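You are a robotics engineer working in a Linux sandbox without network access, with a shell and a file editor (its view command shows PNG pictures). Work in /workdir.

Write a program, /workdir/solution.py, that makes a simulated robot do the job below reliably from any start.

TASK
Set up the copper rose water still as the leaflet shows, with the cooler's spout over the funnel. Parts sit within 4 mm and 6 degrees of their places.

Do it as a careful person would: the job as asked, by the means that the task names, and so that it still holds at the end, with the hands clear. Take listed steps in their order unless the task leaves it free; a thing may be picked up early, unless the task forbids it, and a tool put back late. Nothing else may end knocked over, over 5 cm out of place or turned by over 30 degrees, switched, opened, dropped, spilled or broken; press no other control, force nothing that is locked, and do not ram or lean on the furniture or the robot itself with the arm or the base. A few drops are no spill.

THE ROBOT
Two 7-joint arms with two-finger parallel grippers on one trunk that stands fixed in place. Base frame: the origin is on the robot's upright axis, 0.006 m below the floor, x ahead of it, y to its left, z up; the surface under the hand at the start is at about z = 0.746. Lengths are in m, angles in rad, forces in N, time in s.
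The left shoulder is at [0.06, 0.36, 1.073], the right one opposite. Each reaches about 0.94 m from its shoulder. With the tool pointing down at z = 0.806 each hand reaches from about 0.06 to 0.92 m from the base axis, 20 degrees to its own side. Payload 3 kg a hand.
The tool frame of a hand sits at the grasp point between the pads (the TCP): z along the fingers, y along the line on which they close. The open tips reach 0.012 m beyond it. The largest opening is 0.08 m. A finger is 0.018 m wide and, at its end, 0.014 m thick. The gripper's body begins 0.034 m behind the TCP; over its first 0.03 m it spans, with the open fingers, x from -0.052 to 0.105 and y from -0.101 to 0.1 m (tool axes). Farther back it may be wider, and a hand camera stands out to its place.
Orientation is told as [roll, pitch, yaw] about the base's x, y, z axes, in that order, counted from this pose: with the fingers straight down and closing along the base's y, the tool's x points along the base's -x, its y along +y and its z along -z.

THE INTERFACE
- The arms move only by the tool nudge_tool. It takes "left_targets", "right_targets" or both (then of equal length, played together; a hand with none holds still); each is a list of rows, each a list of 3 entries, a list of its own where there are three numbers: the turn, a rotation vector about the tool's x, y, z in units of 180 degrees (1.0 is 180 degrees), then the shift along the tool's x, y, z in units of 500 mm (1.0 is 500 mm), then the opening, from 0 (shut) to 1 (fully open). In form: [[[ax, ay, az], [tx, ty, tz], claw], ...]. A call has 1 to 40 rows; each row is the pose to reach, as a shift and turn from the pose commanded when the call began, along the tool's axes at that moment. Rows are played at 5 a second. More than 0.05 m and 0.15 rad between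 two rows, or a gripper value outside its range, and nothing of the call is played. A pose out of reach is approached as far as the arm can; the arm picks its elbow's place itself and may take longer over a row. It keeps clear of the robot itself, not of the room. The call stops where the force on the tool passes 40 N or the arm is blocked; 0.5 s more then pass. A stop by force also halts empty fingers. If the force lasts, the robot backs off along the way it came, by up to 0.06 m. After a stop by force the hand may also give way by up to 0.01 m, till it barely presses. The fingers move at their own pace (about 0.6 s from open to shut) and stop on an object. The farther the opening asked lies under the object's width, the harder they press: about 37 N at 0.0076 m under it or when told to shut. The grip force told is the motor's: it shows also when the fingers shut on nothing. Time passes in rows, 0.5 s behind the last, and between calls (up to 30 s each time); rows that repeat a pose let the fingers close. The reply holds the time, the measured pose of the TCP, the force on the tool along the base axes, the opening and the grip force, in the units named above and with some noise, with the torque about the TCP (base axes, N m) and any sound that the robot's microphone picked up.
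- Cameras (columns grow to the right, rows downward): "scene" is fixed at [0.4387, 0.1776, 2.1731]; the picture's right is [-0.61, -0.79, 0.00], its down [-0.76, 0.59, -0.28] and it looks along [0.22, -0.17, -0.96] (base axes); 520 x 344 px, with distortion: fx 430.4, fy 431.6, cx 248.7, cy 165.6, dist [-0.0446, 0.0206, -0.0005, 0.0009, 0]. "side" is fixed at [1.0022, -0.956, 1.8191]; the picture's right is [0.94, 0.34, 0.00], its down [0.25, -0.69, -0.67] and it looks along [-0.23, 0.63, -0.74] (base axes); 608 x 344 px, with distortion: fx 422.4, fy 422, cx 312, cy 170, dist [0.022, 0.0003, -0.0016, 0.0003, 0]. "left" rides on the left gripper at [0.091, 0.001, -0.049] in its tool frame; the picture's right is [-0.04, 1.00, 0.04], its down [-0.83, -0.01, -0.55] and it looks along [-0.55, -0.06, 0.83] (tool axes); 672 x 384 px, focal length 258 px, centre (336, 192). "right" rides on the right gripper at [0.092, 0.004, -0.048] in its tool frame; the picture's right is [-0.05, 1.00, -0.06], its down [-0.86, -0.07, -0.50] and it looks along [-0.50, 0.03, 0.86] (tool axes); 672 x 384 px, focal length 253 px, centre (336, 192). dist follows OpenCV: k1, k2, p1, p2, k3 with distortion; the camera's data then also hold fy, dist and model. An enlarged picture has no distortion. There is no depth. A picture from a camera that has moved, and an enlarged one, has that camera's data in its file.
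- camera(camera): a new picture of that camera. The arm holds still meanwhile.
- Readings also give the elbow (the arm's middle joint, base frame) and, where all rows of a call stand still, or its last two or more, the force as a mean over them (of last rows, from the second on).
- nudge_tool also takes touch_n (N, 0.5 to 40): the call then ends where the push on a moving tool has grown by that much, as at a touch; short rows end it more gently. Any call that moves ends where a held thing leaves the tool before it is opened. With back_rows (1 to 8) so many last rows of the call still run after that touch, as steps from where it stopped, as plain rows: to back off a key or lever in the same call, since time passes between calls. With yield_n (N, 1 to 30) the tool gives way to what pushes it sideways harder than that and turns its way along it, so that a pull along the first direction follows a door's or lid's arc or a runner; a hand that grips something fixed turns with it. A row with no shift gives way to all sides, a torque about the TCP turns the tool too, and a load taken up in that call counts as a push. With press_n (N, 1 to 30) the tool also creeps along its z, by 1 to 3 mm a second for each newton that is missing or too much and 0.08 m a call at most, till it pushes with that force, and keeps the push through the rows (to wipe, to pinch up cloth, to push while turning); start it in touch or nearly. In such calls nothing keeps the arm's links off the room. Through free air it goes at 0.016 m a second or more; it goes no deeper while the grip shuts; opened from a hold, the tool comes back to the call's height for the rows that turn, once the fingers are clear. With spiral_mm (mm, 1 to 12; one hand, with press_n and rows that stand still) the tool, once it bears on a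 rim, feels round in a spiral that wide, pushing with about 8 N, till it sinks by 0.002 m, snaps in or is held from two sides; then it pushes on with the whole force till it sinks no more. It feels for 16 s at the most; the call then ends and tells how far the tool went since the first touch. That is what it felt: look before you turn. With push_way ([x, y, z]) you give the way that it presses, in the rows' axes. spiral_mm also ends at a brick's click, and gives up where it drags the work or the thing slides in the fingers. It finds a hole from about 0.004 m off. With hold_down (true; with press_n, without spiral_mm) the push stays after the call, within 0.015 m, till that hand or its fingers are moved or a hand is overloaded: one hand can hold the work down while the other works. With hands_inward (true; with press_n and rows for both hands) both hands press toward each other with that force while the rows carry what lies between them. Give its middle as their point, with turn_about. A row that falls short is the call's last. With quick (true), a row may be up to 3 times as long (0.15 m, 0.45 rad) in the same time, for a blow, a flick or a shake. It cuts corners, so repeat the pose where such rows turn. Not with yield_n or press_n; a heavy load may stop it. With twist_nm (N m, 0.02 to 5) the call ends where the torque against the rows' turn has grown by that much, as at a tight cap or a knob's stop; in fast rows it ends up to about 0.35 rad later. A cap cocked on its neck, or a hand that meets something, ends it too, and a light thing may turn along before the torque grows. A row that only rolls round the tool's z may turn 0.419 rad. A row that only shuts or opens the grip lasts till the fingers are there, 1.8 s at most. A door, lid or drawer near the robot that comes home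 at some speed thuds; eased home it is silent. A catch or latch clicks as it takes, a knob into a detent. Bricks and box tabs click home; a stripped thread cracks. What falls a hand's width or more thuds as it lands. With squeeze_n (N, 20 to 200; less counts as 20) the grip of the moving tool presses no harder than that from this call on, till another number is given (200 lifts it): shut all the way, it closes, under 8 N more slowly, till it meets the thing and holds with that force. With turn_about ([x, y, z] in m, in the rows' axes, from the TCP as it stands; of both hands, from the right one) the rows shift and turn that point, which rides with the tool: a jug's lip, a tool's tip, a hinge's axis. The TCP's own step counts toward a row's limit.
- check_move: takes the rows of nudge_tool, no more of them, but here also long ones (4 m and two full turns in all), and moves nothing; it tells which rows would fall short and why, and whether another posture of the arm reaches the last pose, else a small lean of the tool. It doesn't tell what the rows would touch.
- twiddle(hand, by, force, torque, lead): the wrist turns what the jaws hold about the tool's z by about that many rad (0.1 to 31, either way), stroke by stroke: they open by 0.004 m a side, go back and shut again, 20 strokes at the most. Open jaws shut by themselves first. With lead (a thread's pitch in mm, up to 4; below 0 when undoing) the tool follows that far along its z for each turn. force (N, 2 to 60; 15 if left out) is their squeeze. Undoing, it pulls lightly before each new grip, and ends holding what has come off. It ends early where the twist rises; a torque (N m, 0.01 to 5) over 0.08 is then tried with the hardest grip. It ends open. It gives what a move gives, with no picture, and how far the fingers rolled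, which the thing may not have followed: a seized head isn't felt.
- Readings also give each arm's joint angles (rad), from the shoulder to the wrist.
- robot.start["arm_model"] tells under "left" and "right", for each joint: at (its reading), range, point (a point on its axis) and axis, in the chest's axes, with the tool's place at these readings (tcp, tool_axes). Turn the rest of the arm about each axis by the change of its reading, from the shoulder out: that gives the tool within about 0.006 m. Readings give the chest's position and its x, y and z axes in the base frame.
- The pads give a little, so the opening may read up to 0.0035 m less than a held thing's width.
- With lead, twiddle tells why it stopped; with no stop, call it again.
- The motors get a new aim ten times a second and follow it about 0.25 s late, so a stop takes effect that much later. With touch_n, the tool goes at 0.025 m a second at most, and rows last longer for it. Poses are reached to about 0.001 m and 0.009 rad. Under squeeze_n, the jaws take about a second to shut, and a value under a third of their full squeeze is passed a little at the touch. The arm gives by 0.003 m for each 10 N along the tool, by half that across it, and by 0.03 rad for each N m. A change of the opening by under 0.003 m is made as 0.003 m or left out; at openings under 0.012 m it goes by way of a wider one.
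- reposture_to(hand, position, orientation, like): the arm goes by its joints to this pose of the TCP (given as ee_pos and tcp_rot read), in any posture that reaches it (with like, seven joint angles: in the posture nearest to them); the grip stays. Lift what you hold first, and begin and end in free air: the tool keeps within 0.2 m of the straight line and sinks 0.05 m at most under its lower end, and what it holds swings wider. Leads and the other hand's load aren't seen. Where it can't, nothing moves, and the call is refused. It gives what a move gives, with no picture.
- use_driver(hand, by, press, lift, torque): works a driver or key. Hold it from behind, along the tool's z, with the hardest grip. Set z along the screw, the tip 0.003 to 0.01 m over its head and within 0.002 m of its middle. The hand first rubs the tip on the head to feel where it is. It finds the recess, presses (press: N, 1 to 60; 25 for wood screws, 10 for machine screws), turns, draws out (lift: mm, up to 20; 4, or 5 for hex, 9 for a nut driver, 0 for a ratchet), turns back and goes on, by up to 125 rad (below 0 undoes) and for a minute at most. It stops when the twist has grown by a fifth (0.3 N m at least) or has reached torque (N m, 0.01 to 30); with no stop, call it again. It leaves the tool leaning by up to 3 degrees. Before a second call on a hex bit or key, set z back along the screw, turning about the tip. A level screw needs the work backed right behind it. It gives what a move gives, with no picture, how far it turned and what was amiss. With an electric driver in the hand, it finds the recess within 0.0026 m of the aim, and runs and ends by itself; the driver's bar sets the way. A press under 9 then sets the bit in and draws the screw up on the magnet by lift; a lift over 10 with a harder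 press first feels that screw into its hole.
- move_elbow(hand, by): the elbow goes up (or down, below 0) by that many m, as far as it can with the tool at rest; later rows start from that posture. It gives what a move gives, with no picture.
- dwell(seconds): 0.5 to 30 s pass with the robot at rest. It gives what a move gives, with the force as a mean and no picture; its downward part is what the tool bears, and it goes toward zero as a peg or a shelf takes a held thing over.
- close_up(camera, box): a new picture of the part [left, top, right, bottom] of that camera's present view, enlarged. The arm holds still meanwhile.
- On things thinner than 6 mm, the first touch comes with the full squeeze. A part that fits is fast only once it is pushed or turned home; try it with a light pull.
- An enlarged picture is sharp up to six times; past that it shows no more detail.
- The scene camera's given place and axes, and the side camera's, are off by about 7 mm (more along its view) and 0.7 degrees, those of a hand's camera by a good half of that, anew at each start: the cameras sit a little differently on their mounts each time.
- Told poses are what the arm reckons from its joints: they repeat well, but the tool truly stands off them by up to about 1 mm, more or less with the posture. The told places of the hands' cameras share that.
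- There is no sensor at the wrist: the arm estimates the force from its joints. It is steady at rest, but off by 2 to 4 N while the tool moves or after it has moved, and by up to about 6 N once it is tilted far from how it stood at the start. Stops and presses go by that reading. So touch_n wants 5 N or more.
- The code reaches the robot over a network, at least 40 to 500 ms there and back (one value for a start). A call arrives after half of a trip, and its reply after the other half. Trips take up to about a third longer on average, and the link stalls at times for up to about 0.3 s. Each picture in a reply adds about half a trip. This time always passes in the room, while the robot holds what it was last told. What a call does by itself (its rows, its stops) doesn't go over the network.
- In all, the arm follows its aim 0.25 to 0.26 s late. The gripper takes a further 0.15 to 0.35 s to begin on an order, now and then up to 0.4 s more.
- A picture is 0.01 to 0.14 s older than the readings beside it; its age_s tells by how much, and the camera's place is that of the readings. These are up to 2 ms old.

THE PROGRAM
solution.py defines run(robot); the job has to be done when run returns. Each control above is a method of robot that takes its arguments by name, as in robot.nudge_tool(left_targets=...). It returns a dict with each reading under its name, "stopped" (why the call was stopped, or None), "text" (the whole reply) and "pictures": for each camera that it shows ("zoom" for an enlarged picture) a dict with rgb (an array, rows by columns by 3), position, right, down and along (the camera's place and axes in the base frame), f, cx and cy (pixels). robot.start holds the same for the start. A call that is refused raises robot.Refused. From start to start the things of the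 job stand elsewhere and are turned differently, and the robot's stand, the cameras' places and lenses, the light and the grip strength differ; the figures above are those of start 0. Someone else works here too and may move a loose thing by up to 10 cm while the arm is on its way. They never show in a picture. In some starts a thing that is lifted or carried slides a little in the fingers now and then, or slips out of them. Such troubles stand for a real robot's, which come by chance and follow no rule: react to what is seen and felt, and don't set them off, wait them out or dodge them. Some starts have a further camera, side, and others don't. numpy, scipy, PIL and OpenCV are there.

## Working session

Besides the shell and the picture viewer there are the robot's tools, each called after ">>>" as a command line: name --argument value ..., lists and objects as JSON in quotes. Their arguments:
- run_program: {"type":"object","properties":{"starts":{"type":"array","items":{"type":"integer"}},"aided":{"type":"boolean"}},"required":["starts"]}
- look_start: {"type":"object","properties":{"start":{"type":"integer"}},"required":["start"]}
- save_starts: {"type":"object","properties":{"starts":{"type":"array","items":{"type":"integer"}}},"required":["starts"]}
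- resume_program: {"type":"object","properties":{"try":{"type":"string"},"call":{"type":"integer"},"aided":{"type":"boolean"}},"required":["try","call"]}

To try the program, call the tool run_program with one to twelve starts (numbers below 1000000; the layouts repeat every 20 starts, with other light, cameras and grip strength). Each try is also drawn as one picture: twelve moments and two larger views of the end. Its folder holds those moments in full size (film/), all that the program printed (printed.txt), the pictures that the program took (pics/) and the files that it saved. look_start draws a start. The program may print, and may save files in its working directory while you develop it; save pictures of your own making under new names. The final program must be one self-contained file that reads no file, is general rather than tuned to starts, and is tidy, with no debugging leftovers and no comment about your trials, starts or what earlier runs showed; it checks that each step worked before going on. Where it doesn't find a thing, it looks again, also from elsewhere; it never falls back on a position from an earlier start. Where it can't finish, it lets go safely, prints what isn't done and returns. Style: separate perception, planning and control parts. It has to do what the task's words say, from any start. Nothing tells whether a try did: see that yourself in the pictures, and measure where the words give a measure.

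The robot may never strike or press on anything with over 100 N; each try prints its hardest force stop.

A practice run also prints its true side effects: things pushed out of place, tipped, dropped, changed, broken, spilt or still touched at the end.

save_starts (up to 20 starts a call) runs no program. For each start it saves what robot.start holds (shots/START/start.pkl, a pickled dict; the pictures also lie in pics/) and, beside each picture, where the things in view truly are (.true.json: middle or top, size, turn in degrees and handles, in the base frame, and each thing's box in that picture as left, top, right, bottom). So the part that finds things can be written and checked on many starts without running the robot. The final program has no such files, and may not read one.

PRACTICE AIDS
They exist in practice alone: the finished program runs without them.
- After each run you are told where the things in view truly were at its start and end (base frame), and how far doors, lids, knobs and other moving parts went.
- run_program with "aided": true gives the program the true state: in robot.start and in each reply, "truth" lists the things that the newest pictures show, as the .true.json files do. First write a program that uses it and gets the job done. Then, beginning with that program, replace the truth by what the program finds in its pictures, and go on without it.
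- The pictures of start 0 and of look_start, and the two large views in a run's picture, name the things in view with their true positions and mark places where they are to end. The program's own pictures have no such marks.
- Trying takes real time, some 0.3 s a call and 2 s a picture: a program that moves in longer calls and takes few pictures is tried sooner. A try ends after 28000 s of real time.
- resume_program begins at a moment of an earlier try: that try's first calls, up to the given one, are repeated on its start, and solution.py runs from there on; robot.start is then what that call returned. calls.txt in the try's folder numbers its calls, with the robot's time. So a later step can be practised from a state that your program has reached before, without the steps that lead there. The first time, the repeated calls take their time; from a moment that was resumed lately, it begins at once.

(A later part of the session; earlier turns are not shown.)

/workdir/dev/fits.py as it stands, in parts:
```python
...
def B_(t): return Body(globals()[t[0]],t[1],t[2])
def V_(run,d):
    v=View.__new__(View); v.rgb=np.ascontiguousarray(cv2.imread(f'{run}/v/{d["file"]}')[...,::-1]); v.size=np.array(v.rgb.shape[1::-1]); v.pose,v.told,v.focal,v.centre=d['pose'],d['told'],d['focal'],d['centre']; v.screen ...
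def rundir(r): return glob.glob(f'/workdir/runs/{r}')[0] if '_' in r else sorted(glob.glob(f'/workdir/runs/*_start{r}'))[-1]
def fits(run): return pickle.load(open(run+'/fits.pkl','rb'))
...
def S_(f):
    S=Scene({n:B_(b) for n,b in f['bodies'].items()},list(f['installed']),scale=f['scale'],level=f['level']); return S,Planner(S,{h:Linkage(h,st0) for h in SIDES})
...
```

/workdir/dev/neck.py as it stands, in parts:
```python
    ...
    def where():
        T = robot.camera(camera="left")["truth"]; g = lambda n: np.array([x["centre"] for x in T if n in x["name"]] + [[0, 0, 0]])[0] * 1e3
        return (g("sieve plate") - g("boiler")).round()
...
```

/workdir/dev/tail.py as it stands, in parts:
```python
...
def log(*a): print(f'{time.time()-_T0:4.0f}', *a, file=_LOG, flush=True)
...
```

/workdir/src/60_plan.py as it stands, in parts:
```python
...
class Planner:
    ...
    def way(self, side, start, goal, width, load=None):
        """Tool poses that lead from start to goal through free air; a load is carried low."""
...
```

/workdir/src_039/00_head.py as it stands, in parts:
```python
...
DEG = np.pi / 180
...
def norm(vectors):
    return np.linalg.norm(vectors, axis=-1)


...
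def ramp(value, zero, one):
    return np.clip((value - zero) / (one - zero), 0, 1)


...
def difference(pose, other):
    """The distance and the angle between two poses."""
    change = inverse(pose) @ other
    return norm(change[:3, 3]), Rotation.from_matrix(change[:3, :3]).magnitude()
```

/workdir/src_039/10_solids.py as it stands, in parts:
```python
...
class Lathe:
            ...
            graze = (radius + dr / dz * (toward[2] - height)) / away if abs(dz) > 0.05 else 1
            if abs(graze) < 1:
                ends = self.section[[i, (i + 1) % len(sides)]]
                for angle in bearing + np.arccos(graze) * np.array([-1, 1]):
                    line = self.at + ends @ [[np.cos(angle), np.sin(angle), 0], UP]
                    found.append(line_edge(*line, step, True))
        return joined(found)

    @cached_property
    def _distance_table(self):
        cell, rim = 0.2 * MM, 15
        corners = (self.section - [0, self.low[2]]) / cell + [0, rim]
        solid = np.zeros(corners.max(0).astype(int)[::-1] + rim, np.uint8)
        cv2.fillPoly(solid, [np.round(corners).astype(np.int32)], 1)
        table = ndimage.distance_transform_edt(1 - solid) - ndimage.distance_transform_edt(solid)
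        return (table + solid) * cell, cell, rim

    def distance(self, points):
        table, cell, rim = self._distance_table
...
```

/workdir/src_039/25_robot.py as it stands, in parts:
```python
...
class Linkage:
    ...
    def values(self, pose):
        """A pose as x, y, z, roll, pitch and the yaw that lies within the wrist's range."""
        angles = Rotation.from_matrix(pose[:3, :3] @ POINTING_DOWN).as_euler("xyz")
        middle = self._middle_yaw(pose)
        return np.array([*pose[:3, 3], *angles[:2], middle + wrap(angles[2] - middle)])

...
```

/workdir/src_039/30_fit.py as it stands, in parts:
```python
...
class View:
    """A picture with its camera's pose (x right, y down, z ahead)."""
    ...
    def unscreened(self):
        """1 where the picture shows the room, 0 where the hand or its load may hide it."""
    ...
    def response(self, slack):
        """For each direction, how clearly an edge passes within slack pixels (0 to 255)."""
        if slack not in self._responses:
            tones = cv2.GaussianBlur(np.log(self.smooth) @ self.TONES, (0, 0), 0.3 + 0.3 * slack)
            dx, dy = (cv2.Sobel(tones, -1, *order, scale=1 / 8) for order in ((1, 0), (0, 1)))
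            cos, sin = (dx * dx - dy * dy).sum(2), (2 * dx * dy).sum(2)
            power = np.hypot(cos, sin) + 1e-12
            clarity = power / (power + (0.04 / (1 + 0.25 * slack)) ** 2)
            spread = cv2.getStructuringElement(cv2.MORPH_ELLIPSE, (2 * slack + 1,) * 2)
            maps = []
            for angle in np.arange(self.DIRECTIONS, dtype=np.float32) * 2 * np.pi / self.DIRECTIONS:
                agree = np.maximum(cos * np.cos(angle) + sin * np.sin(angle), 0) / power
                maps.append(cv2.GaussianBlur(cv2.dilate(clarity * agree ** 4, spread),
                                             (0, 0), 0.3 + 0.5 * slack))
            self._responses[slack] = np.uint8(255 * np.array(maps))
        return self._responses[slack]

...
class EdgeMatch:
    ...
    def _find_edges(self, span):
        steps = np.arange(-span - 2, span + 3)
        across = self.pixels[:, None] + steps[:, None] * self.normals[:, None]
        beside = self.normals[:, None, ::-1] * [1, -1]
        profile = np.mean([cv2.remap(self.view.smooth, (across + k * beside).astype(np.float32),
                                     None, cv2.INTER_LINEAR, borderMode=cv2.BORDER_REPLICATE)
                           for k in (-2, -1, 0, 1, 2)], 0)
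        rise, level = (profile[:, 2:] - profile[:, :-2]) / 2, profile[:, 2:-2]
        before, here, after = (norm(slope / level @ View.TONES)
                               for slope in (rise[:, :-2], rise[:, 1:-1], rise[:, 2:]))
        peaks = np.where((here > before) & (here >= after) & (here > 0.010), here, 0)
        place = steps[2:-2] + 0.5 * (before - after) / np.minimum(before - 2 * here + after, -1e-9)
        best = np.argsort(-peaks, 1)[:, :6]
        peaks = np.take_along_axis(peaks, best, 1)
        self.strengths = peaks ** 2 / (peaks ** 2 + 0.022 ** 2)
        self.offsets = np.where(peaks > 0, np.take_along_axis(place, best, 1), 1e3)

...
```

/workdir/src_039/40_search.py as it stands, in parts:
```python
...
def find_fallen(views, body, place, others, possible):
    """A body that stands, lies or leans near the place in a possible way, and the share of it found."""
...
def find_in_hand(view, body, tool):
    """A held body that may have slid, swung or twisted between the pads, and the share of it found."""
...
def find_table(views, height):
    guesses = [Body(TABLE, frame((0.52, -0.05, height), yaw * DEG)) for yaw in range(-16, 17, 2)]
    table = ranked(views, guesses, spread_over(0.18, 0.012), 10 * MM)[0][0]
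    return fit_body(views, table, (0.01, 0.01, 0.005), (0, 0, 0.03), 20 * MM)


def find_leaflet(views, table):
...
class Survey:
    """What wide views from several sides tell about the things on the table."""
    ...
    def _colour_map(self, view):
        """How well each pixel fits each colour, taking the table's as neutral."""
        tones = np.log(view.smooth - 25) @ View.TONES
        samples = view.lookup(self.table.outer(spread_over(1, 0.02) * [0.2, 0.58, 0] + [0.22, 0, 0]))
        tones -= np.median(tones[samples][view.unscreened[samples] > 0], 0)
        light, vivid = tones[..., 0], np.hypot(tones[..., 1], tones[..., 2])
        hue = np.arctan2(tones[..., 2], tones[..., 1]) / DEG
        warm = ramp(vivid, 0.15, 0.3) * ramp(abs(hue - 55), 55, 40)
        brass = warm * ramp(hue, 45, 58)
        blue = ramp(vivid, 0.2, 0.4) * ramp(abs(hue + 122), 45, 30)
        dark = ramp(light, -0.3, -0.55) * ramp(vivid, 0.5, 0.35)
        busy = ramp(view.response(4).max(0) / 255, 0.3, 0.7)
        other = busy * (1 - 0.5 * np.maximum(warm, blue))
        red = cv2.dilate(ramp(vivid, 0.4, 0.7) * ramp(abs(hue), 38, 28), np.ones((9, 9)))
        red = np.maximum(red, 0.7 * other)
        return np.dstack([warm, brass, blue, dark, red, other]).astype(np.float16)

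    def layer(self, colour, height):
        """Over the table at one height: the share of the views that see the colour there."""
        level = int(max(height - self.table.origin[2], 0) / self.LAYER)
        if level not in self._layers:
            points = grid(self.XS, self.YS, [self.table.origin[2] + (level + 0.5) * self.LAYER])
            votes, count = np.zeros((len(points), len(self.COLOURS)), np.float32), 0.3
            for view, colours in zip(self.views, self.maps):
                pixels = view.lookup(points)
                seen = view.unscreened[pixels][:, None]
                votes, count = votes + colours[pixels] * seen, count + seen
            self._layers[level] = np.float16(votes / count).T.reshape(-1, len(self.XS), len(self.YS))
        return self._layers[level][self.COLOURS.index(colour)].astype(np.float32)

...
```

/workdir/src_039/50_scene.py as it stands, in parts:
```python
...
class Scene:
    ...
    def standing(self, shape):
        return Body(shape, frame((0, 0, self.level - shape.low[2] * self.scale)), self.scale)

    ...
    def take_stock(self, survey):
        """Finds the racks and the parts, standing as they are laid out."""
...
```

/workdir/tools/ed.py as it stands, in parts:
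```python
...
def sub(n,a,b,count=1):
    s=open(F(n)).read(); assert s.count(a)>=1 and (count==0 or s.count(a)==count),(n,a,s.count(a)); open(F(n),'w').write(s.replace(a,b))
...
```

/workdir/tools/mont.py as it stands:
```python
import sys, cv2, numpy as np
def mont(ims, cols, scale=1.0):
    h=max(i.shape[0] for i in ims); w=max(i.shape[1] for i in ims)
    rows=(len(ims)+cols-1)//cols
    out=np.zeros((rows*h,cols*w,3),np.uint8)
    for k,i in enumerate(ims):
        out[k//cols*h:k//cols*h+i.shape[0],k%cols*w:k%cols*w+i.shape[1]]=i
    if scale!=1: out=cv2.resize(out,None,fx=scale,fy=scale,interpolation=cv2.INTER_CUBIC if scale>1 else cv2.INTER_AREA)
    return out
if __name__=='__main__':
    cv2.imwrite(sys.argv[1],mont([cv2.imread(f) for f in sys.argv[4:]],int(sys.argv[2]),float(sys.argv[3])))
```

View /workdir/pics/m.png

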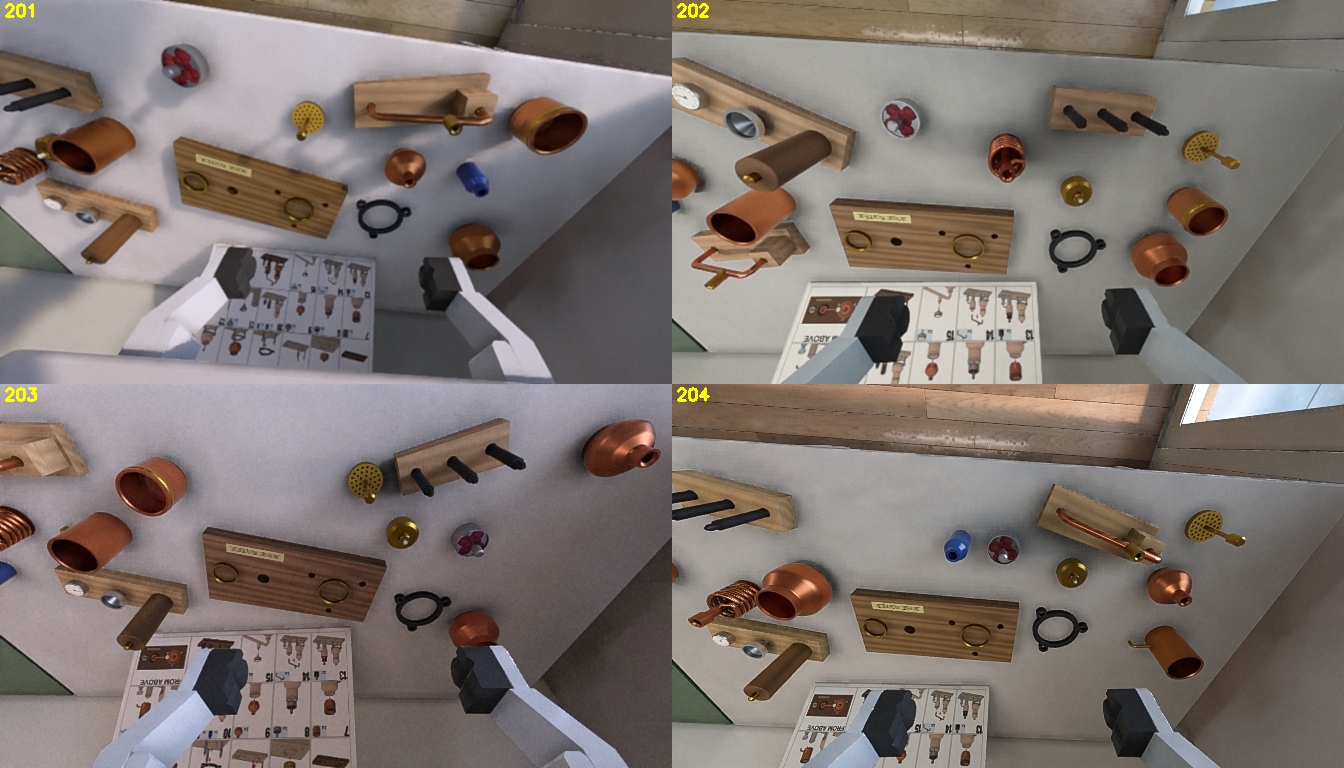

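>>> run_program --starts '[211,212,213,214,215,216,217,218,219,220,230,227]' --aided false

```text
start 211: the simulator could not run this start; take another

start 212: the program ran to its end; ended at 1602 s after 594 calls; force stops 0; side effects: none; picture: runs/044_start212/film.png
truly, at the start (base frame, m): spirit burner middle [0.714, 0.211, 0.751], turned -101.0 degrees; tripod leg middle [0.637, 0.223, 0.781], turned -39.0 degrees; tripod leg middle [0.625, 0.181, 0.781], turned -20.0 degrees; tripod leg middle [0.613, 0.139, 0.781], turned 94.0 degrees; tripod ring middle [0.846, 0.22, 0.736], turned -68.0 degrees; copper boiler middle [0.886, 0.362, 0.766], turned -93.0 degrees; sieve plate middle [0.604, 0.344, 0.766], turned -80.0 degrees; copper column middle [0.583, -0.075, 0.761], turned -97.0 degrees; petal sieve middle [0.738, 0.39, 0.758], turned -114.0 degrees; copper dome middle [0.623, 0.021, 0.762], turned -94.0 degrees; wooden pillar middle [0.668, -0.36, 0.798], turned -46.0 degrees; blue phial middle [0.722, -0.418, 0.761], turned -62.0 degrees; small funnel middle [0.638, -0.298, 0.759], turned -33.0 degrees; copper cooler middle [0.724, -0.301, 0.768], turned -85.0 degrees; cooling coil middle [0.672, -0.48, 0.773], turned -85.0 degrees; swan neck pipe middle [0.827, -0.389, 0.784], turned 87.0 degrees
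truly, at the end (base frame, m): spirit burner middle [0.805, 0.024, 0.772], turned 61.0 degrees; tripod leg middle [0.854, 0.026, 0.781], turned 68.0 degrees; tripod leg middle [0.78, -0.021, 0.781], turned 9.0 degrees; tripod leg middle [0.776, 0.066, 0.781], turned 4.0 degrees; tripod ring middle [0.812, 0.024, 0.82], turned -87.0 degrees; copper boiler middle [0.806, 0.024, 0.848], turned -111.0 degrees; sieve plate middle [0.805, 0.024, 0.852], turned 122.0 degrees; copper column middle [0.806, 0.024, 0.902], turned -143.0 degrees; petal sieve middle [0.805, 0.023, 0.919], turned 48.0 degrees; copper dome middle [0.805, 0.024, 0.952], turned 69.0 degrees; wooden pillar middle [0.809, -0.098, 0.797], turned 70.0 degrees; blue phial middle [0.812, -0.16, 0.783], turned -140.0 degrees; small funnel middle [0.811, -0.159, 0.818], turned 44.0 degrees; copper cooler middle [0.81, -0.115, 0.882], turned -87.0 degrees; cooling coil middle [0.809, -0.097, 0.902], turned -123.0 degrees; swan neck pipe middle [0.807, -0.037, 0.979], turned -88.0 degrees
The still is set up.

start 213: the program ran to its end; ended at 1612 s after 596 calls; force stops 0; side effects: none; picture: runs/044_start213/film.png
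truly, at the start (base frame, m): spirit burner middle [0.673, 0.081, 0.765], turned -96.0 degrees; tripod leg middle [0.766, -0.396, 0.795], turned -91.0 degrees; tripod leg middle [0.749, -0.355, 0.795], turned -109.0 degrees; tripod leg middle [0.731, -0.314, 0.795], turned 115.0 degrees; tripod ring middle [0.846, 0.156, 0.75], turned -91.0 degrees; copper boiler middle [0.854, 0.287, 0.78], turned -97.0 degrees; sieve plate middle [0.612, 0.003, 0.78], turned -91.0 degrees; copper column middle [0.733, -0.539, 0.775], turned -108.0 degrees; petal sieve middle [0.709, 0.22, 0.772], turned -74.0 degrees; copper dome middle [0.61, 0.266, 0.776], turned -94.0 degrees; wooden pillar middle [0.91, -0.405, 0.813], turned -10.0 degrees; blue phial middle [0.618, -0.078, 0.775], turned -110.0 degrees; small funnel middle [0.881, -0.467, 0.773], turned -9.0 degrees; copper cooler middle [0.618, 0.127, 0.782], turned 60.0 degrees; cooling coil middle [0.646, -0.42, 0.787], turned -78.0 degrees; swan neck pipe middle [0.589, -0.247, 0.798], turned -86.0 degrees
truly, at the end (base frame, m): spirit burner middle [0.779, -0.011, 0.786], turned 76.0 degrees; tripod leg middle [0.768, 0.04, 0.795], turned 158.0 degrees; tripod leg middle [0.741, -0.045, 0.795], turned -90.0 degrees; tripod leg middle [0.828, -0.026, 0.795], turned -137.0 degrees; tripod ring middle [0.787, -0.012, 0.835], turned -108.0 degrees; copper boiler middle [0.779, -0.01, 0.863], turned -105.0 degrees; sieve plate middle [0.779, -0.009, 0.867], turned 71.0 degrees; copper column middle [0.78, -0.01, 0.917], turned -95.0 degrees; petal sieve middle [0.78, -0.009, 0.935], turned 89.0 degrees; copper dome middle [0.779, -0.01, 0.968], turned 69.0 degrees; wooden pillar middle [0.742, -0.128, 0.811], turned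 127.0 degrees; blue phial middle [0.723, -0.187, 0.797], turned -118.0 degrees; small funnel middle [0.722, -0.187, 0.833], turned 48.0 degrees; copper cooler middle [0.737, -0.145, 0.897], turned -107.0 degrees; cooling coil middle [0.741, -0.127, 0.918], turned -54.0 degrees; swan neck pipe middle [0.76, -0.069, 0.995], turned -108.0 degrees
The still is set up.

start 214: the program ran to its end; ended at 2044 s after 773 calls; force stops 0; side effects: none; picture: runs/044_start214/film.png
truly, at the start (base frame, m): spirit burner middle [0.648, 0.23, 0.768], turned -55.0 degrees; tripod leg middle [0.67, 0.129, 0.798], turned -97.0 degrees; tripod leg middle [0.644, 0.093, 0.798], turned 78.0 degrees; tripod leg middle [0.618, 0.057, 0.798], turned -114.0 degrees; tripod ring middle [0.886, 0.102, 0.753], turned -106.0 degrees; copper boiler middle [0.889, 0.218, 0.784], turned -123.0 degrees; sieve plate middle [0.633, -0.026, 0.784], turned -93.0 degrees; copper column middle [0.773, 0.079, 0.779], turned -89.0 degrees; petal sieve middle [0.621, -0.167, 0.775], turned -114.0 degrees; copper dome middle [0.621, -0.473, 0.78], turned -102.0 degrees; wooden pillar middle [0.649, -0.377, 0.816], turned -32.0 degrees; blue phial middle [0.703, -0.503, 0.779], turned -81.0 degrees; small funnel middle [0.626, -0.312, 0.777], turned 38.0 degrees; copper cooler middle [0.726, -0.404, 0.785], turned -119.0 degrees; cooling coil middle [0.729, 0.191, 0.79], turned -122.0 degrees; swan neck pipe middle [0.834, -0.522, 0.801], turned 67.0 degrees
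truly, at the end (base frame, m): spirit burner middle [0.841, -0.099, 0.79], turned -87.0 degrees; tripod leg middle [0.884, -0.126, 0.798], turned -122.0 degrees; tripod leg middle [0.796, -0.125, 0.798], turned 83.0 degrees; tripod leg middle [0.841, -0.049, 0.798], turned -174.0 degrees; tripod ring middle [0.848, -0.103, 0.837], turned -121.0 degrees; copper boiler middle [0.842, -0.1, 0.866], turned 166.0 degrees; sieve plate middle [0.842, -0.1, 0.87], turned 67.0 degrees; copper column middle [0.842, -0.1, 0.92], turned 170.0 degrees; petal sieve middle [0.842, -0.099, 0.937], turned 75.0 degrees; copper dome middle [0.842, -0.1, 0.969], turned 138.0 degrees; wooden pillar middle [0.778, -0.205, 0.814], turned -20.0 degrees; blue phial middle [0.747, -0.258, 0.8], turned -161.0 degrees; small funnel middle [0.747, -0.259, 0.836], turned 107.0 degrees; copper cooler middle [0.769, -0.219, 0.9], turned -121.0 degrees; cooling coil middle [0.778, -0.204, 0.92], turned -54.0 degrees; swan neck pipe middle [0.81, -0.152, 0.997], turned -122.0 degrees
Setback: the cooler is not where it was.
The still is set up.

start 215: the program ran to its end; ended at 1794 s after 663 calls; force stops 0; side effects: none; picture: runs/044_start215/film.png
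truly, at the start (base frame, m): spirit burner middle [0.721, 0.231, 0.758], turned -62.0 degrees; tripod leg middle [0.61, 0.212, 0.787], turned 105.0 degrees; tripod leg middle [0.62, 0.171, 0.787], turned 117.0 degrees; tripod leg middle [0.63, 0.13, 0.787], turned -124.0 degrees; tripod ring middle [0.924, 0.166, 0.744], turned -68.0 degrees; copper boiler middle [0.853, 0.316, 0.773], turned -105.0 degrees; sieve plate middle [0.72, -0.384, 0.773], turned -92.0 degrees; copper column middle [0.767, 0.322, 0.768], turned -65.0 degrees; petal sieve middle [0.678, -0.096, 0.764], turned -114.0 degrees; copper dome middle [0.632, 0.358, 0.769], turned -97.0 degrees; wooden pillar middle [0.656, -0.2, 0.803], turned -97.0 degrees; blue phial middle [0.64, 0.078, 0.768], turned -109.0 degrees; small funnel middle [0.668, -0.264, 0.766], turned 71.0 degrees; copper cooler middle [0.787, -0.267, 0.774], turned -94.0 degrees; cooling coil middle [0.822, -0.473, 0.779], turned -104.0 degrees; swan neck pipe middle [0.899, -0.319, 0.789], turned -69.0 degrees
truly, at the end (base frame, m): spirit burner middle [0.764, 0.046, 0.778], turned -114.0 degrees; tripod leg middle [0.796, 0.082, 0.787], turned -130.0 degrees; tripod leg middle [0.716, 0.056, 0.787], turned -178.0 degrees; tripod leg middle [0.779, 0.0, 0.787], turned -140.0 degrees; tripod ring middle [0.766, 0.039, 0.824], turned -162.0 degrees; copper boiler middle [0.765, 0.046, 0.851], turned -106.0 degrees; sieve plate middle [0.764, 0.046, 0.855], turned 66.0 degrees; copper column middle [0.765, 0.047, 0.902], turned -67.0 degrees; petal sieve middle [0.767, 0.047, 0.919], turned -46.0 degrees; copper dome middle [0.765, 0.047, 0.95], turned 121.0 degrees; wooden pillar middle [0.851, -0.032, 0.801], turned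 -108.0 degrees; blue phial middle [0.894, -0.071, 0.788], turned -51.0 degrees; small funnel middle [0.894, -0.072, 0.822], turned 140.0 degrees; copper cooler middle [0.863, -0.043, 0.883], turned -42.0 degrees; cooling coil middle [0.851, -0.031, 0.903], turned -34.0 degrees; swan neck pipe middle [0.809, 0.008, 0.976], turned -42.0 degrees
Setback: the coil is not where it was.
The still is set up.

start 216: the simulator could not run this start; take another

start 217: the program ran to its end; ended at 1684 s after 608 calls; force stops 0; side effects: none; picture: runs/044_start217/film.png
truly, at the start (base frame, m): spirit burner middle [0.718, 0.211, 0.762], turned -72.0 degrees; tripod leg middle [0.62, 0.295, 0.792], turned -90.0 degrees; tripod leg middle [0.604, 0.255, 0.792], turned -121.0 degrees; tripod leg middle [0.588, 0.215, 0.792], turned -53.0 degrees; tripod ring middle [0.839, 0.266, 0.748], turned -109.0 degrees; copper boiler middle [0.903, 0.41, 0.777], turned -67.0 degrees; sieve plate middle [0.64, 0.131, 0.777], turned -83.0 degrees; copper column middle [0.697, 0.404, 0.773], turned -113.0 degrees; petal sieve middle [0.681, 0.021, 0.769], turned -100.0 degrees; copper dome middle [0.589, 0.431, 0.774], turned -96.0 degrees; wooden pillar middle [0.658, -0.24, 0.809], turned 24.0 degrees; blue phial middle [0.747, -0.293, 0.773], turned -91.0 degrees; small funnel middle [0.645, -0.305, 0.771], turned 97.0 degrees; copper cooler middle [0.653, -0.1, 0.779], turned -98.0 degrees; cooling coil middle [0.776, -0.243, 0.784], turned -61.0 degrees; swan neck pipe middle [0.894, -0.279, 0.795], turned -69.0 degrees
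truly, at the end (base frame, m): spirit burner middle [0.829, 0.121, 0.783], turned 87.0 degrees; tripod leg middle [0.805, 0.163, 0.792], turned -60.0 degrees; tripod leg middle [0.803, 0.078, 0.792], turned 89.0 degrees; tripod leg middle [0.878, 0.119, 0.792], turned -154.0 degrees; tripod ring middle [0.837, 0.12, 0.83], turned -92.0 degrees; copper boiler middle [0.828, 0.12, 0.857], turned -49.0 degrees; sieve plate middle [0.83, 0.12, 0.861], turned 115.0 degrees; copper column middle [0.828, 0.121, 0.91], turned 55.0 degrees; petal sieve middle [0.828, 0.121, 0.927], turned 48.0 degrees; copper dome middle [0.828, 0.12, 0.958], turned 73.0 degrees; wooden pillar middle [0.826, 0.002, 0.807], turned -127.0 degrees; blue phial middle [0.824, -0.058, 0.794], turned -162.0 degrees; small funnel middle [0.825, -0.058, 0.828], turned 47.0 degrees; copper cooler middle [0.825, -0.016, 0.89], turned -92.0 degrees; cooling coil middle [0.826, 0.001, 0.91], turned -172.0 degrees; swan neck pipe middle [0.827, 0.06, 0.985], turned -91.0 degrees
The still is set up.

start 218: the program ran to its end; ended at 1513 s after 599 calls; force stops 0; side effects: none; picture: runs/044_start218/film.png
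truly, at the start (base frame, m): spirit burner middle [0.617, 0.378, 0.769], turned -131.0 degrees; tripod leg middle [0.626, 0.28, 0.798], turned -176.0 degrees; tripod leg middle [0.633, 0.238, 0.798], turned 19.0 degrees; tripod leg middle [0.641, 0.196, 0.798], turned 118.0 degrees; tripod ring middle [0.887, 0.214, 0.754], turned -99.0 degrees; copper boiler middle [0.743, 0.315, 0.784], turned -135.0 degrees; sieve plate middle [0.68, 0.063, 0.784], turned -77.0 degrees; copper column middle [0.857, 0.385, 0.779], turned -69.0 degrees; petal sieve middle [0.65, -0.106, 0.775], turned -74.0 degrees; copper dome middle [0.727, 0.154, 0.78], turned -89.0 degrees; wooden pillar middle [0.64, -0.318, 0.815], turned -17.0 degrees; blue phial middle [0.678, -0.488, 0.779], turned -72.0 degrees; small funnel middle [0.638, -0.251, 0.777], turned -18.0 degrees; copper cooler middle [0.724, -0.316, 0.785], turned -82.0 degrees; cooling coil middle [0.769, -0.384, 0.79], turned -84.0 degrees; swan neck pipe middle [0.848, -0.407, 0.801], turned 78.0 degrees
truly, at the end (base frame, m): spirit burner middle [0.813, 0.02, 0.789], turned 90.0 degrees; tripod leg middle [0.781, -0.019, 0.798], turned 16.0 degrees; tripod leg middle [0.796, 0.066, 0.798], turned -92.0 degrees; tripod leg middle [0.861, 0.012, 0.798], turned -10.0 degrees; tripod ring middle [0.821, 0.018, 0.836], turned -99.0 degrees; copper boiler middle [0.814, 0.019, 0.864], turned 26.0 degrees; sieve plate middle [0.814, 0.019, 0.867], turned 6.0 degrees; copper column middle [0.814, 0.019, 0.916], turned -88.0 degrees; petal sieve middle [0.814, 0.018, 0.933], turned 46.0 degrees; copper dome middle [0.814, 0.018, 0.964], turned 91.0 degrees; wooden pillar middle [0.794, -0.098, 0.813], turned 22.0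 degrees; blue phial middle [0.785, -0.157, 0.8], turned -92.0 degrees; small funnel middle [0.784, -0.157, 0.834], turned 102.0 degrees; copper cooler middle [0.791, -0.115, 0.896], turned -99.0 degrees; cooling coil middle [0.795, -0.098, 0.916], turned -63.0 degrees; swan neck pipe middle [0.804, -0.041, 0.991], turned -100.0 degrees
The still is set up.

start 219: the program ran to its end; ended at 1757 s after 611 calls; force stops 0; side effects: none; picture: runs/044_start219/film.png
truly, at the start (base frame, m): spirit burner middle [0.682, 0.221, 0.753], turned -90.0 degrees; tripod leg middle [0.606, 0.291, 0.783], turned 35.0 degrees; tripod leg middle [0.603, 0.249, 0.783], turned 24.0 degrees; tripod leg middle [0.601, 0.206, 0.783], turned 134.0 degrees; tripod ring middle [0.827, 0.239, 0.739], turned -114.0 degrees; copper boiler middle [0.822, 0.367, 0.768], turned -77.0 degrees; sieve plate middle [0.659, 0.109, 0.768], turned -95.0 degrees; copper column middle [0.693, 0.339, 0.764], turned -125.0 degrees; petal sieve middle [0.594, -0.071, 0.76], turned -75.0 degrees; copper dome middle [0.725, 0.43, 0.765], turned -97.0 degrees; wooden pillar middle [0.612, -0.423, 0.8], turned 129.0 degrees; blue phial middle [0.75, -0.428, 0.764], turned -102.0 degrees; small funnel middle [0.611, -0.357, 0.762], turned -72.0 degrees; copper cooler middle [0.621, -0.177, 0.77], turned -91.0 degrees; cooling coil middle [0.757, -0.257, 0.775], turned -108.0 degrees; swan neck pipe middle [0.881, -0.354, 0.785], turned 119.0 degrees
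truly, at the end (base frame, m): spirit burner middle [0.81, 0.016, 0.774], turned 166.0 degrees; tripod leg middle [0.858, 0.022, 0.783], turned 124.0 degrees; tripod leg middle [0.79, -0.03, 0.783], turned 15.0 degrees; tripod leg middle [0.78, 0.056, 0.783], turned 36.0 degrees; tripod ring middle [0.806, 0.009, 0.82], turned 156.0 degrees; copper boiler middle [0.809, 0.016, 0.848], turned -142.0 degrees; copper column middle [0.809, 0.016, 0.9], turned 11.0 degrees; petal sieve middle [0.809, 0.016, 0.917], turned 31.0 degrees; copper dome middle [0.809, 0.016, 0.948], turned 58.0 degrees; wooden pillar middle [0.822, -0.102, 0.798], turned 84.0 degrees; blue phial middle [0.83, -0.161, 0.784], turned -136.0 degrees; small funnel middle [0.831, -0.161, 0.819], turned -127.0 degrees; copper cooler middle [0.824, -0.119, 0.88], turned -84.0 degrees; cooling coil middle [0.822, -0.102, 0.9], turned -129.0 degrees; swan neck pipe middle [0.816, -0.044, 0.975], turned -84.0 degrees; thermometer middle [0.814, -0.024, 1.019], turned 144.0 degrees
The still is set up.

start 220: the simulator could not run this start; take another

start 230: the program ran to its end; ended at 1549 s after 585 calls; force stops 0; side effects: none; picture: runs/044_start230/film.png
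truly, at the start (base frame, m): spirit burner middle [0.691, 0.407, 0.76], turned -110.0 degrees; tripod leg middle [0.9, -0.324, 0.79], turned 102.0 degrees; tripod leg middle [0.894, -0.281, 0.79], turned 98.0 degrees; tripod leg middle [0.887, -0.237, 0.79], turned -141.0 degrees; tripod ring middle [0.771, 0.278, 0.745], turned -95.0 degrees; copper boiler middle [0.852, 0.419, 0.775], turned -51.0 degrees; sieve plate middle [0.601, 0.082, 0.775], turned -56.0 degrees; copper column middle [0.673, 0.184, 0.771], turned -51.0 degrees; petal sieve middle [0.614, 0.369, 0.767], turned -74.0 degrees; copper dome middle [0.616, -0.04, 0.772], turned -137.0 degrees; wooden pillar middle [0.637, -0.386, 0.808], turned 78.0 degrees; blue phial middle [0.746, -0.447, 0.771], turned -90.0 degrees; small funnel middle [0.652, -0.32, 0.769], turned -150.0 degrees; copper cooler middle [0.637, -0.135, 0.777], turned -93.0 degrees; cooling coil middle [0.796, -0.27, 0.782], turned -43.0 degrees; swan neck pipe middle [0.579, 0.234, 0.793], turned -99.0 degrees
truly, at the end (base frame, m): spirit burner middle [0.756, 0.029, 0.781], turned -31.0 degrees; tripod leg middle [0.723, 0.069, 0.79], turned 112.0 degrees; tripod leg middle [0.737, -0.018, 0.79], turned -151.0 degrees; tripod leg middle [0.806, 0.038, 0.79], turned -92.0 degrees; tripod ring middle [0.763, 0.031, 0.829], turned -81.0 degrees; copper boiler middle [0.756, 0.029, 0.858], turned -51.0 degrees; sieve plate middle [0.757, 0.03, 0.861], turned 13.0 degrees; copper column middle [0.757, 0.029, 0.911], turned 18.0 degrees; petal sieve middle [0.757, 0.028, 0.929], turned 112.0 degrees; copper dome middle [0.757, 0.03, 0.961], turned -108.0 degrees; wooden pillar middle [0.775, -0.091, 0.806], turned 139.0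 degrees; blue phial middle [0.785, -0.152, 0.792], turned -132.0 degrees; small funnel middle [0.785, -0.153, 0.827], turned 121.0 degrees; copper cooler middle [0.778, -0.108, 0.891], turned -81.0 degrees; cooling coil middle [0.774, -0.091, 0.912], turned -44.0 degrees; swan neck pipe middle [0.766, -0.031, 0.989], turned -82.0 degrees
The still is set up.

start 227: the simulator could not run this start; take another
```

```bash
cd /workdir; ls -d runs/044_*; for s in 211 216 220 227; do echo "== $s"; ls runs/044_start$s 2>&1 | tr '\n' ' '; tail -n 3 runs/044_start$s/log.txt 2>&1 | cut -c1-150; tail -n 3 runs/044_start$s/printed.txt 2>/dev/null; done; df -h /workdir /tmp | cat; free -g; nproc; cat /sys/fs/cgroup/memory.max /sys/fs/cgroup/memory.peak /sys/fs/cgroup/memory.events 2>&1; cat dev/mem.out | tail -5; du -sh runs
```

```text
runs/044_start211
runs/044_start212
runs/044_start213
runs/044_start214
runs/044_start215
runs/044_start216
runs/044_start217
runs/044_start218
runs/044_start219
runs/044_start220
runs/044_start227
runs/044_start230
== 211
log.txt pics printed.txt solution.py  100      mv c49 t127 l n21  [ 679.2   60.  1028.9] [  0.2   0.3 -74.6] F [ 1.   0.2 -0.1] w 79.9 q [ 0.2  0.5  0.3  1.5 -0.1  1.2 -0.8] 
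 101      mv c50 t128 l n4 {'touch_n': 15} [ 680.8   60.  1030.1] [ -0.3   0.1 -74.6] F [ 0.4 -0.1  0.3] w 79.9 q [ 0.2  0.5  0.3  1.5 -0.1  1.2 -0.8]
 109      mv c52 t133 l n17  [ 620.2   20.  1029.6] [-0.2  0.1  0. ] F [1.4 0.1 0.3] w 79.9 q [ 0.4  0.4  0.1  1.7 -0.   1.1  0.6] 
== 216
log.txt pics printed.txt solution.py v  835    find DOME 0.69 [621.8 385.3 775.7]
 848    find COLUMN 0.78 [696.9 376.1 774.8]
 863    find COIL 0.71 [ 810.  -303.3  785.6]
== 220
log.txt pics printed.txt solution.py v   97      mv c50 t135 l n4 {'touch_n': 15} [ 680.    59.3 1030.6] [  0.2  -0.4 -74.5] F [-0.9  0.3 -0.3] w 80.0 q [ 0.2  0.5  0.3  1.5 -0.1  1.1 -0.8]
  99      mv c52 t139 l n17  [ 620.3   19.8 1030. ] [ 0.  -0.5 -0.1] F [-0.8  1.2  0.3] w 80.0 q [ 0.4  0.4  0.1  1.7 -0.1  1.1  0.6] 
 102      mv c54 t143 l n16  [ 720.5   59.3 1030.5] [-0.1  0.  68.9] F [-1.3  0.3  0. ] w 80.0 q [ 0.5  0.6 -0.1  1.3  0.   1.2  1.6] 
== 227
log.txt pics printed.txt solution.py v   99      mv c54 t140 l n4 {'touch_n': 15} [ 620.3   19.9 1030.2] [-0.2 -0.1 -0.1] F [1.1 1.1 0.2] w 80.0 q [ 0.4  0.4  0.1  1.7 -0.1  1.1  0.6] 
 102      mv c56 t144 l n16  [ 720.3   60.6 1030.1] [ 0.1  0.2 68.6] F [0.7 0.1 0.5] w 80.0 q [ 0.5  0.6 -0.1  1.3  0.   1.2  1.6] 
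 774    find RACKED_PIPE 0.66 [ 951.3 -214.3  792.6]
Filesystem      Size  Used Avail Use% Mounted on
/dev/vda        252G   24G   58G  29% /
/dev/vda        252G   24G   58G  29% /
               total        used        free      shared  buff/cache   available
Mem:               3           0           2           0           0           3
Swap:              0           0           0
2
cat: /sys/fs/cgroup/memory.max: No such file or directory
cat: /sys/fs/cgroup/memory.peak: No such file or directory
cat: /sys/fs/cgroup/memory.events: No such file or directory
970 0.16
969 0.12
966 0.09
332 0.07
339 0.06
22G	runs
```

```bash
cd /workdir && sed -n 1,135p src/40_search.py
```

```text
# ======================================================================================
# Perception: searching for things
# ======================================================================================


def count_edges(views, body, shifts, slack, others=()):
    """For each shift of the body, how many of its edge points show nearby, and how many should."""
    found, total = np.zeros(len(shifts)), np.zeros(len(shifts))
    step = norm(body.shape.high - body.shape.low) / 20
    for view in views:
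        pixel = view.pixel_size(body.middle)
        if not view.shows(view.project(body.middle), -10 * step / pixel):
            continue
        points, _, normals, outline = view.trace(body, step, others)
        way = np.round(np.arctan2(normals[:, 1], normals[:, 0]) / np.pi * View.DIRECTIONS)
        rows, columns = view.lookup(shifts[:, None] + body.outer(points))
        response = view.response(int(2 ** np.clip(np.round(np.log2(slack / pixel)), 0, 3)))
        weight = view.unscreened[rows, columns] * np.where(outline, 1, 0.4)
        found += np.sum(weight * response[way.astype(int) % View.DIRECTIONS, rows, columns], 1)
        total += weight.sum(1)
    return found / 255, total


def edge_scores(views, body, shifts, slack, others=()):
    found, total = count_edges(views, body, shifts, slack, others)
    return found / (total + 10)


def ranked(views, bodies, shifts, slack, others=()):
    """Each body at its best shift, with its score, the best first."""
    results = []
    for body in bodies:
        scores = edge_scores(views, body, shifts, slack, others)
        results.append((body.shifted(shifts[scores.argmax()]), scores.max()))
    return sorted(results, key=lambda result: -result[1])


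def clarity_of(views, body, others=()):
    """The share of the body's edges that the pictures show just where it is."""
    return edge_scores(views, body, np.zeros((1, 3)), MM, others)[0]


def shows_turn(body):
    """Whether the body looks different when it is turned about the upright."""
    return bool(body.shape.period) or abs(body.pose[2, 2]) < 0.99


def turned_copies(body, step=10 * DEG):
    """The body in every turn about the upright through its middle that looks different."""
    period = body.shape.period if abs(body.pose[2, 2]) > 0.99 else 2 * np.pi
    return [body.turned(yaw * UP) for yaw in np.arange(0, max(period, step) - 1e-6, step)]


def fallen_copies(body, leans=(0,)):
    """A standing body in every way that it may come to rest, lying flat or propped up by the leans."""
    tilts = [tilt + lean for tilt in body.shape.lies for lean in leans]
    return [copy for tilt in (0, *tilts) for copy in turned_copies(body.tipped(tilt))]


def levelled(body):
    """A round body, spun about its axis till its x axis is level; any other as it is."""
    return body if body.shape.period else body.spun(np.arctan2(-body.pose[2, 0], body.pose[2, 1]))


def lug_evidence(views, body, others):
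    """How many more edges show at the body's lugs than chance would put there."""
    found, total = count_edges(views, body.lugs, np.zeros((1, 3)), MM, (body, *others))
    return found[0] - 0.4 * total[0]


def shows_plainly(views, body, others):
    """Whether the last view by itself bears out the body's pose, and the views its lugs."""
    _, quality = fit_body(views[-1:], body, [0.3 * MM] * 3, [0] * 3, MM, others)
    return quality > 0.6 and (not body.shape.lugs or lug_evidence(views, body, others) >= 10)


def find_spin(views, body, others):
    """The body, spun about its axis if the pictures clearly show its lugs elsewhere."""
    if not body.shape.lugs:
        return body
    copies = [body.spun(angle) for angle in np.arange(0, body.shape.period, 2.5 * DEG)]
    evidence = np.array([lug_evidence(views, copy, others) for copy in copies])
    return copies[evidence.argmax()] if evidence.max() > evidence[0] + 3 else body


def fit_freely(views, body, others):
    """Fits a body that may be well off in place and lean; also gives the share of it found."""
    for angle, slack in ((12 * DEG, 4 * MM), (6 * DEG, 2 * MM), (3 * DEG, MM)):
        shifts, best = grid(*[np.arange(-2, 3) * slack] * 3), 0
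        turns = angle * np.vstack([np.zeros(3), np.eye(3), -np.eye(3)])
        for _ in range(4):
            body, score = ranked(views, map(body.turned, turns), shifts, slack, others)[0]
            if score < best + 0.005:
                break
            best = score
    return fit_body(views, find_spin(views, body, others), [2 * MM] * 3, [0.03] * 3, 3 * MM, others)


def find_fallen(views, body, place, others, possible):
    """A body that stands, lies or leans near the place in a possible way, and the share of it found."""
    copies = [copy.shifted(place - copy.middle) for copy in fallen_copies(body, (0, -25 * DEG, 25 * DEG))]
    shifts = grid(np.arange(-5, 6), np.arange(-5, 6), np.arange(-7, 8)) * 4 * MM
    guesses = []
    for guess, _ in ranked(views, copies, shifts, 4 * MM, others):
        if all(angle_between(guess.pose[:3, 2], other.pose[:3, 2]) > 25 * DEG for other in guesses):
            guesses.append(guess)
    on_table = body.shifted((place - body.middle) * (1 - UP))
    on_table = ranked(views, turned_copies(on_table), spread_over(0.03, 2 * MM), 2 * MM, others)[0][0]
    fits = [fit_freely(views, guess, others) for guess in (on_table, *guesses[:4])]
    best = levelled(max(fits, key=lambda fit: fit[1])[0])
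    fits.append(fit_freely(views, best.turned(np.pi * best.pose[:3, 0]), others))
    fits = [(levelled(found), quality) for found, quality in fits
            if possible(found) and (len(body.shape.lies) or found.pose[2, 2] > 0)]
    return max(fits, key=lambda fit: fit[1], default=(body, 0.0))


def find_in_hand(view, body, tool):
    """A held body that may have slid, swung or twisted between the pads, and the share of it found."""
    pivot = tool @ frame(PAD_MIDDLE * UP)
    pivot = frame(pivot[:3, 3], np.arctan2(-tool[0, 1], tool[1, 1]))
    axis = frame(pivot[:3, 3] - body.origin) @ body.pose
    twists = np.arange(-4, 5) * 2.5 * DEG if body.shape.period and not body.shape.lugs else [0]
    swings = [body.at(pivot @ displaced(np.eye(4), 0, (0, angle * DEG, 0)) @ inverse(pivot)
                      @ axis @ frame(yaw=twist) @ inverse(axis) @ body.pose)
              for angle in (0, -3, 3, -6, 6, -10, 10, -15, 15) for twist in twists]
    slides = grid(np.arange(-4, 5), [0], np.arange(-40, 6)) * MM @ pivot[:3, :3].T
    guesses = [guess for guess, _ in ranked([view], swings, slides, MM)[:2]]
    turn = (0.006, 0.02, 0.02 if shows_turn(body) else 0)
    fits = [fit_body([view], guess, (MM, MM, MM), turn, 2 * MM, pivot=pivot) for guess in (body, *guesses)]
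    return max(fits, key=lambda fit: (fit[1] + 0.02 * (fit is fits[0])
                                      - 0.2 * difference(body.pose, fit[0].pose)[1]))


def find_swivel(view, body, pivot):
    """A body that may have turned about the upright through the pivot."""
```

```bash
cd /workdir && cp -r src src_044 && PYTHONPATH=tools python - <<'E'
from ed import *
sub('30','''    @cached_property
    def smooth(self):
''','''    def smoothed(self):
''')
sub('30','''        """For each direction, how clearly an edge passes within slack pixels (0 to 255)."""
''','''        """For each direction, how clearly an edge passes within slack pixels (0 to 255).

        For a slack of more than one pixel, the maps have half the picture's size.
        """
''')
sub('30','np.log(self.smooth) @','np.log(self.smoothed()) @')
sub('30','''            maps = []
''','''            maps, size = [], -(-self.size // min(slack, 2))
''')
sub('30','''                maps.append(cv2.GaussianBlur(cv2.dilate(clarity * agree ** 4, spread),
                                             (0, 0), 0.3 + 0.5 * slack))
            self._responses[slack] = np.uint8(255 * np.array(maps))
''','''                nearby = cv2.GaussianBlur(cv2.dilate(clarity * agree ** 4, spread), (0, 0), 0.3 + 0.5 * slack)
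                maps.append(np.uint8(255 * cv2.resize(nearby, size, interpolation=cv2.INTER_AREA)))
            self._responses[slack] = np.array(maps)
''')
sub('30','maps, size = [], -(-self.size // min(slack, 2))','maps, size = [], self.size if slack == 1 else (self.size + 1) // 2')
sub('30','''        beside = self.normals[:, None, ::-1] * [1, -1]
        profile = np.mean([cv2.remap(self.view.smooth, (across''','''        beside, picture = self.normals[:, None, ::-1] * [1, -1], self.view.smoothed()
        profile = np.mean([cv2.remap(picture, (across''')
sub('40','''        response = view.response(int(2 ** np.clip(np.round(np.log2(slack / pixel)), 0, 3)))
        weight = view.unscreened[rows, columns] * np.where(outline, 1, 0.4)
        found += np.sum(weight * response[way.astype(int) % View.DIRECTIONS, rows, columns], 1)
''','''        weight = view.unscreened[rows, columns] * np.where(outline, 1, 0.4)
        reach = int(2 ** np.clip(np.round(np.log2(slack / pixel)), 0, 3))
        if reach > 1:
            rows, columns = rows // 2, columns // 2
        found += np.sum(weight * view.response(reach)[way.astype(int) % View.DIRECTIONS, rows, columns], 1)
''')
sub('40','np.log(view.smooth - 25)','np.log(view.smoothed() - 25)')
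sub('40','busy = ramp(view.response(4).max(0) / 255, 0.3, 0.7)','busy = ramp(cv2.resize(view.response(4).max(0), view.size) / np.float32(255), 0.3, 0.7)')
sub('40','"""How well each pixel fits each colour, taking the table\'s as neutral."""','"""How well each pixel fits each colour (0 to 255), taking the table\'s as neutral."""')
sub('40','return np.dstack([warm, brass, blue, dark, red, other]).astype(np.float16)','return np.dstack([np.uint8(255 * fit + 0.5) for fit in (warm, brass, blue, dark, red, other)])')
sub('40','np.float16(votes / count).T','np.float16(votes / count / 255).T')
E
python tools/build.py && python tools/lint.py; grep -n -A16 'def filling' src/10_solids.py | head -40; cd dev && sed -i 's/^tracemalloc.start(); /if len(sys.argv)>1: tracemalloc.start()\n/' memt.py && python memt.py
```

```text
2339 lines
long lines [] total 2339
173:    def filling(self):
174-        """Points in the shape, ordered so that any first few are spread all over it."""
175-        points = grid(*(np.linspace(a + MM, b - MM, min(int((b - a) / (1.8 * MM)), 61))
176-                        for a, b in zip(self.low, self.high)))
177-        points = points[self.distance(points) <= 0]
178-        chosen, gaps = [], np.full(len(points), np.inf)
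179-        for _ in range(120):
180-            chosen.append(points[gaps.argmax()])
181-            gaps = np.minimum(gaps, norm(points - chosen[-1]))
182-        return np.array(chosen)
183-
184-
185-@dataclass(frozen=True, eq=False)
186-class Body:
187-    """A shape at a pose and a scale, with a margin that distances are counted from."""
188-    shape: Shape
189-    pose: np.ndarray
--
234:    def filling(self):
235-        return self.outer(self.shape.filling)
236-
237-    @property
238-    def lugs(self):
239-        return replace(self, shape=self.shape.lugs)
240-
241-    @property
242-    def bottom(self):
243-        """The height of its lowest point."""
244-        from_afar = self.inner(self.middle + [7.0, 3.0, 0])
245-        return self.outer(self.shape.edges(from_afar, MM)[0])[:, 2].min()
246-
247-    @property
248-    def upright(self):
249-        return tilt_of(self.pose) < 6 * DEG
250-
base       hwm 84 anon 42 traced 0 peak 0 t 0.5
table      hwm 131 anon 83 traced 0 peak 0 t 2.7
leaflet    hwm 148 anon 97 traced 0 peak 0 t 5.0
stock      hwm 230 anon 181 traced 0 peak 0 t 37.7
update     hwm 230 anon 156 traced 0 peak 0 t 42.9
[[0.76, -0.26, 0.801], [0.778, -0.206, 0.9], [0.791, -0.162, 0.807]]
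leads      hwm 261 anon 212 traced 0 peak 0 t 125.7
[672 384]
[ 776.23 -179.06  799.32] 0.3632828387265706
fallen     hwm 261 anon 212 traced 0 peak 0 t 152.6
plans      hwm 260 anon 157 traced 0 peak 0 t 162.8
```

```bash
cd /workdir/dev && cat core.py | head -8 && cat > reg.py <<'E'
from fits import *
for r in sys.argv[1:]:
    run=rundir(r); F,_=fits(run); o=[]
    f=next(f for f in F if f['kind']=='stock'); ref=next(g for g in F[1:] if g['kind'] in('plan','stock'))['bodies']
    S,_=S_(f); V=[V_(run,d) for d in f['views']]; t,_=find_table(V,.742); lf=find_leaflet(V,S.bodies['table']); S.take_stock(Survey(V,S.bodies['table']))
    err={n:min([norm(b.middle-B_(x).middle) for b in S.bodies.values() if b.shape is B_(x).shape]+[9]) for n,x in ref.items()}
    n=max(err,key=err.get); o.append(f"table {norm((t.origin-S.bodies['table'].origin)[:2])*1e3:.0f} leaf {norm(lf.origin-S.bodies['leaflet'].origin)*1e3:.0f} stock {len(S.bodies)}/{len(ref)} worst {n} {err[n]*1e3:.1f}"); del V
    E=[]
    for i,f in enumerate(F):
        if f['kind']=='load':
            h,q=find_in_hand(V_(run,f['views'][0]),B_(f['a']),f['tool']); d,a=difference(h.pose,f['b'][1]); E.append((round(d*1e3,1),round(a/DEG,1),i,f['name']))
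        if f['kind']=='fallen' and f['q']>.55:
            a=B_(f['a']); b,q=find_fallen([V_(run,d) for d in f['views']],S.standing(a.shape),a.middle,[B_(x) for x in f['others']],lambda b:True)
            o.append(f"{f['b'][0]} {norm(b.middle-B_(f['b']).middle)*1e3:.1f} q{f['q']:.2f}>{q:.2f}")
    print(r,*o,'load',[(float(a),float(b),i,n) for a,b,i,n in E if a>.7 or b>1],sep='; ',flush=True)
E
export OMP_NUM_THREADS=1 OPENBLAS_NUM_THREADS=1
(python reg.py 038_start{69,70,71,72,73,76,94,99} > reg1.out 2>&1 & python reg.py 044_start{212,213,214,215,217,218,219,230} > reg2.out 2>&1; wait); cat reg1.out reg2.out | cut -c1-300
```

```text
import sys,glob,pickle,re; sys.path[:0]=['/workdir/dev','/workdir/tools']
for _f in sorted(glob.glob('/workdir/src/*.py')): exec(compile(open(_f).read(),_f,'exec'))
from mont import mont
np.set_printoptions(precision=2,suppress=True,linewidth=170)
def load(path):
    L=pickle.load(open(path,'rb'))
    for p in L: p['rgb']=cv2.imdecode(p['rgb'],1)
    return L
Still running in the background as job /tmp/bash_jobs.1000/a5d70ce7d9af (pid 20904).
```

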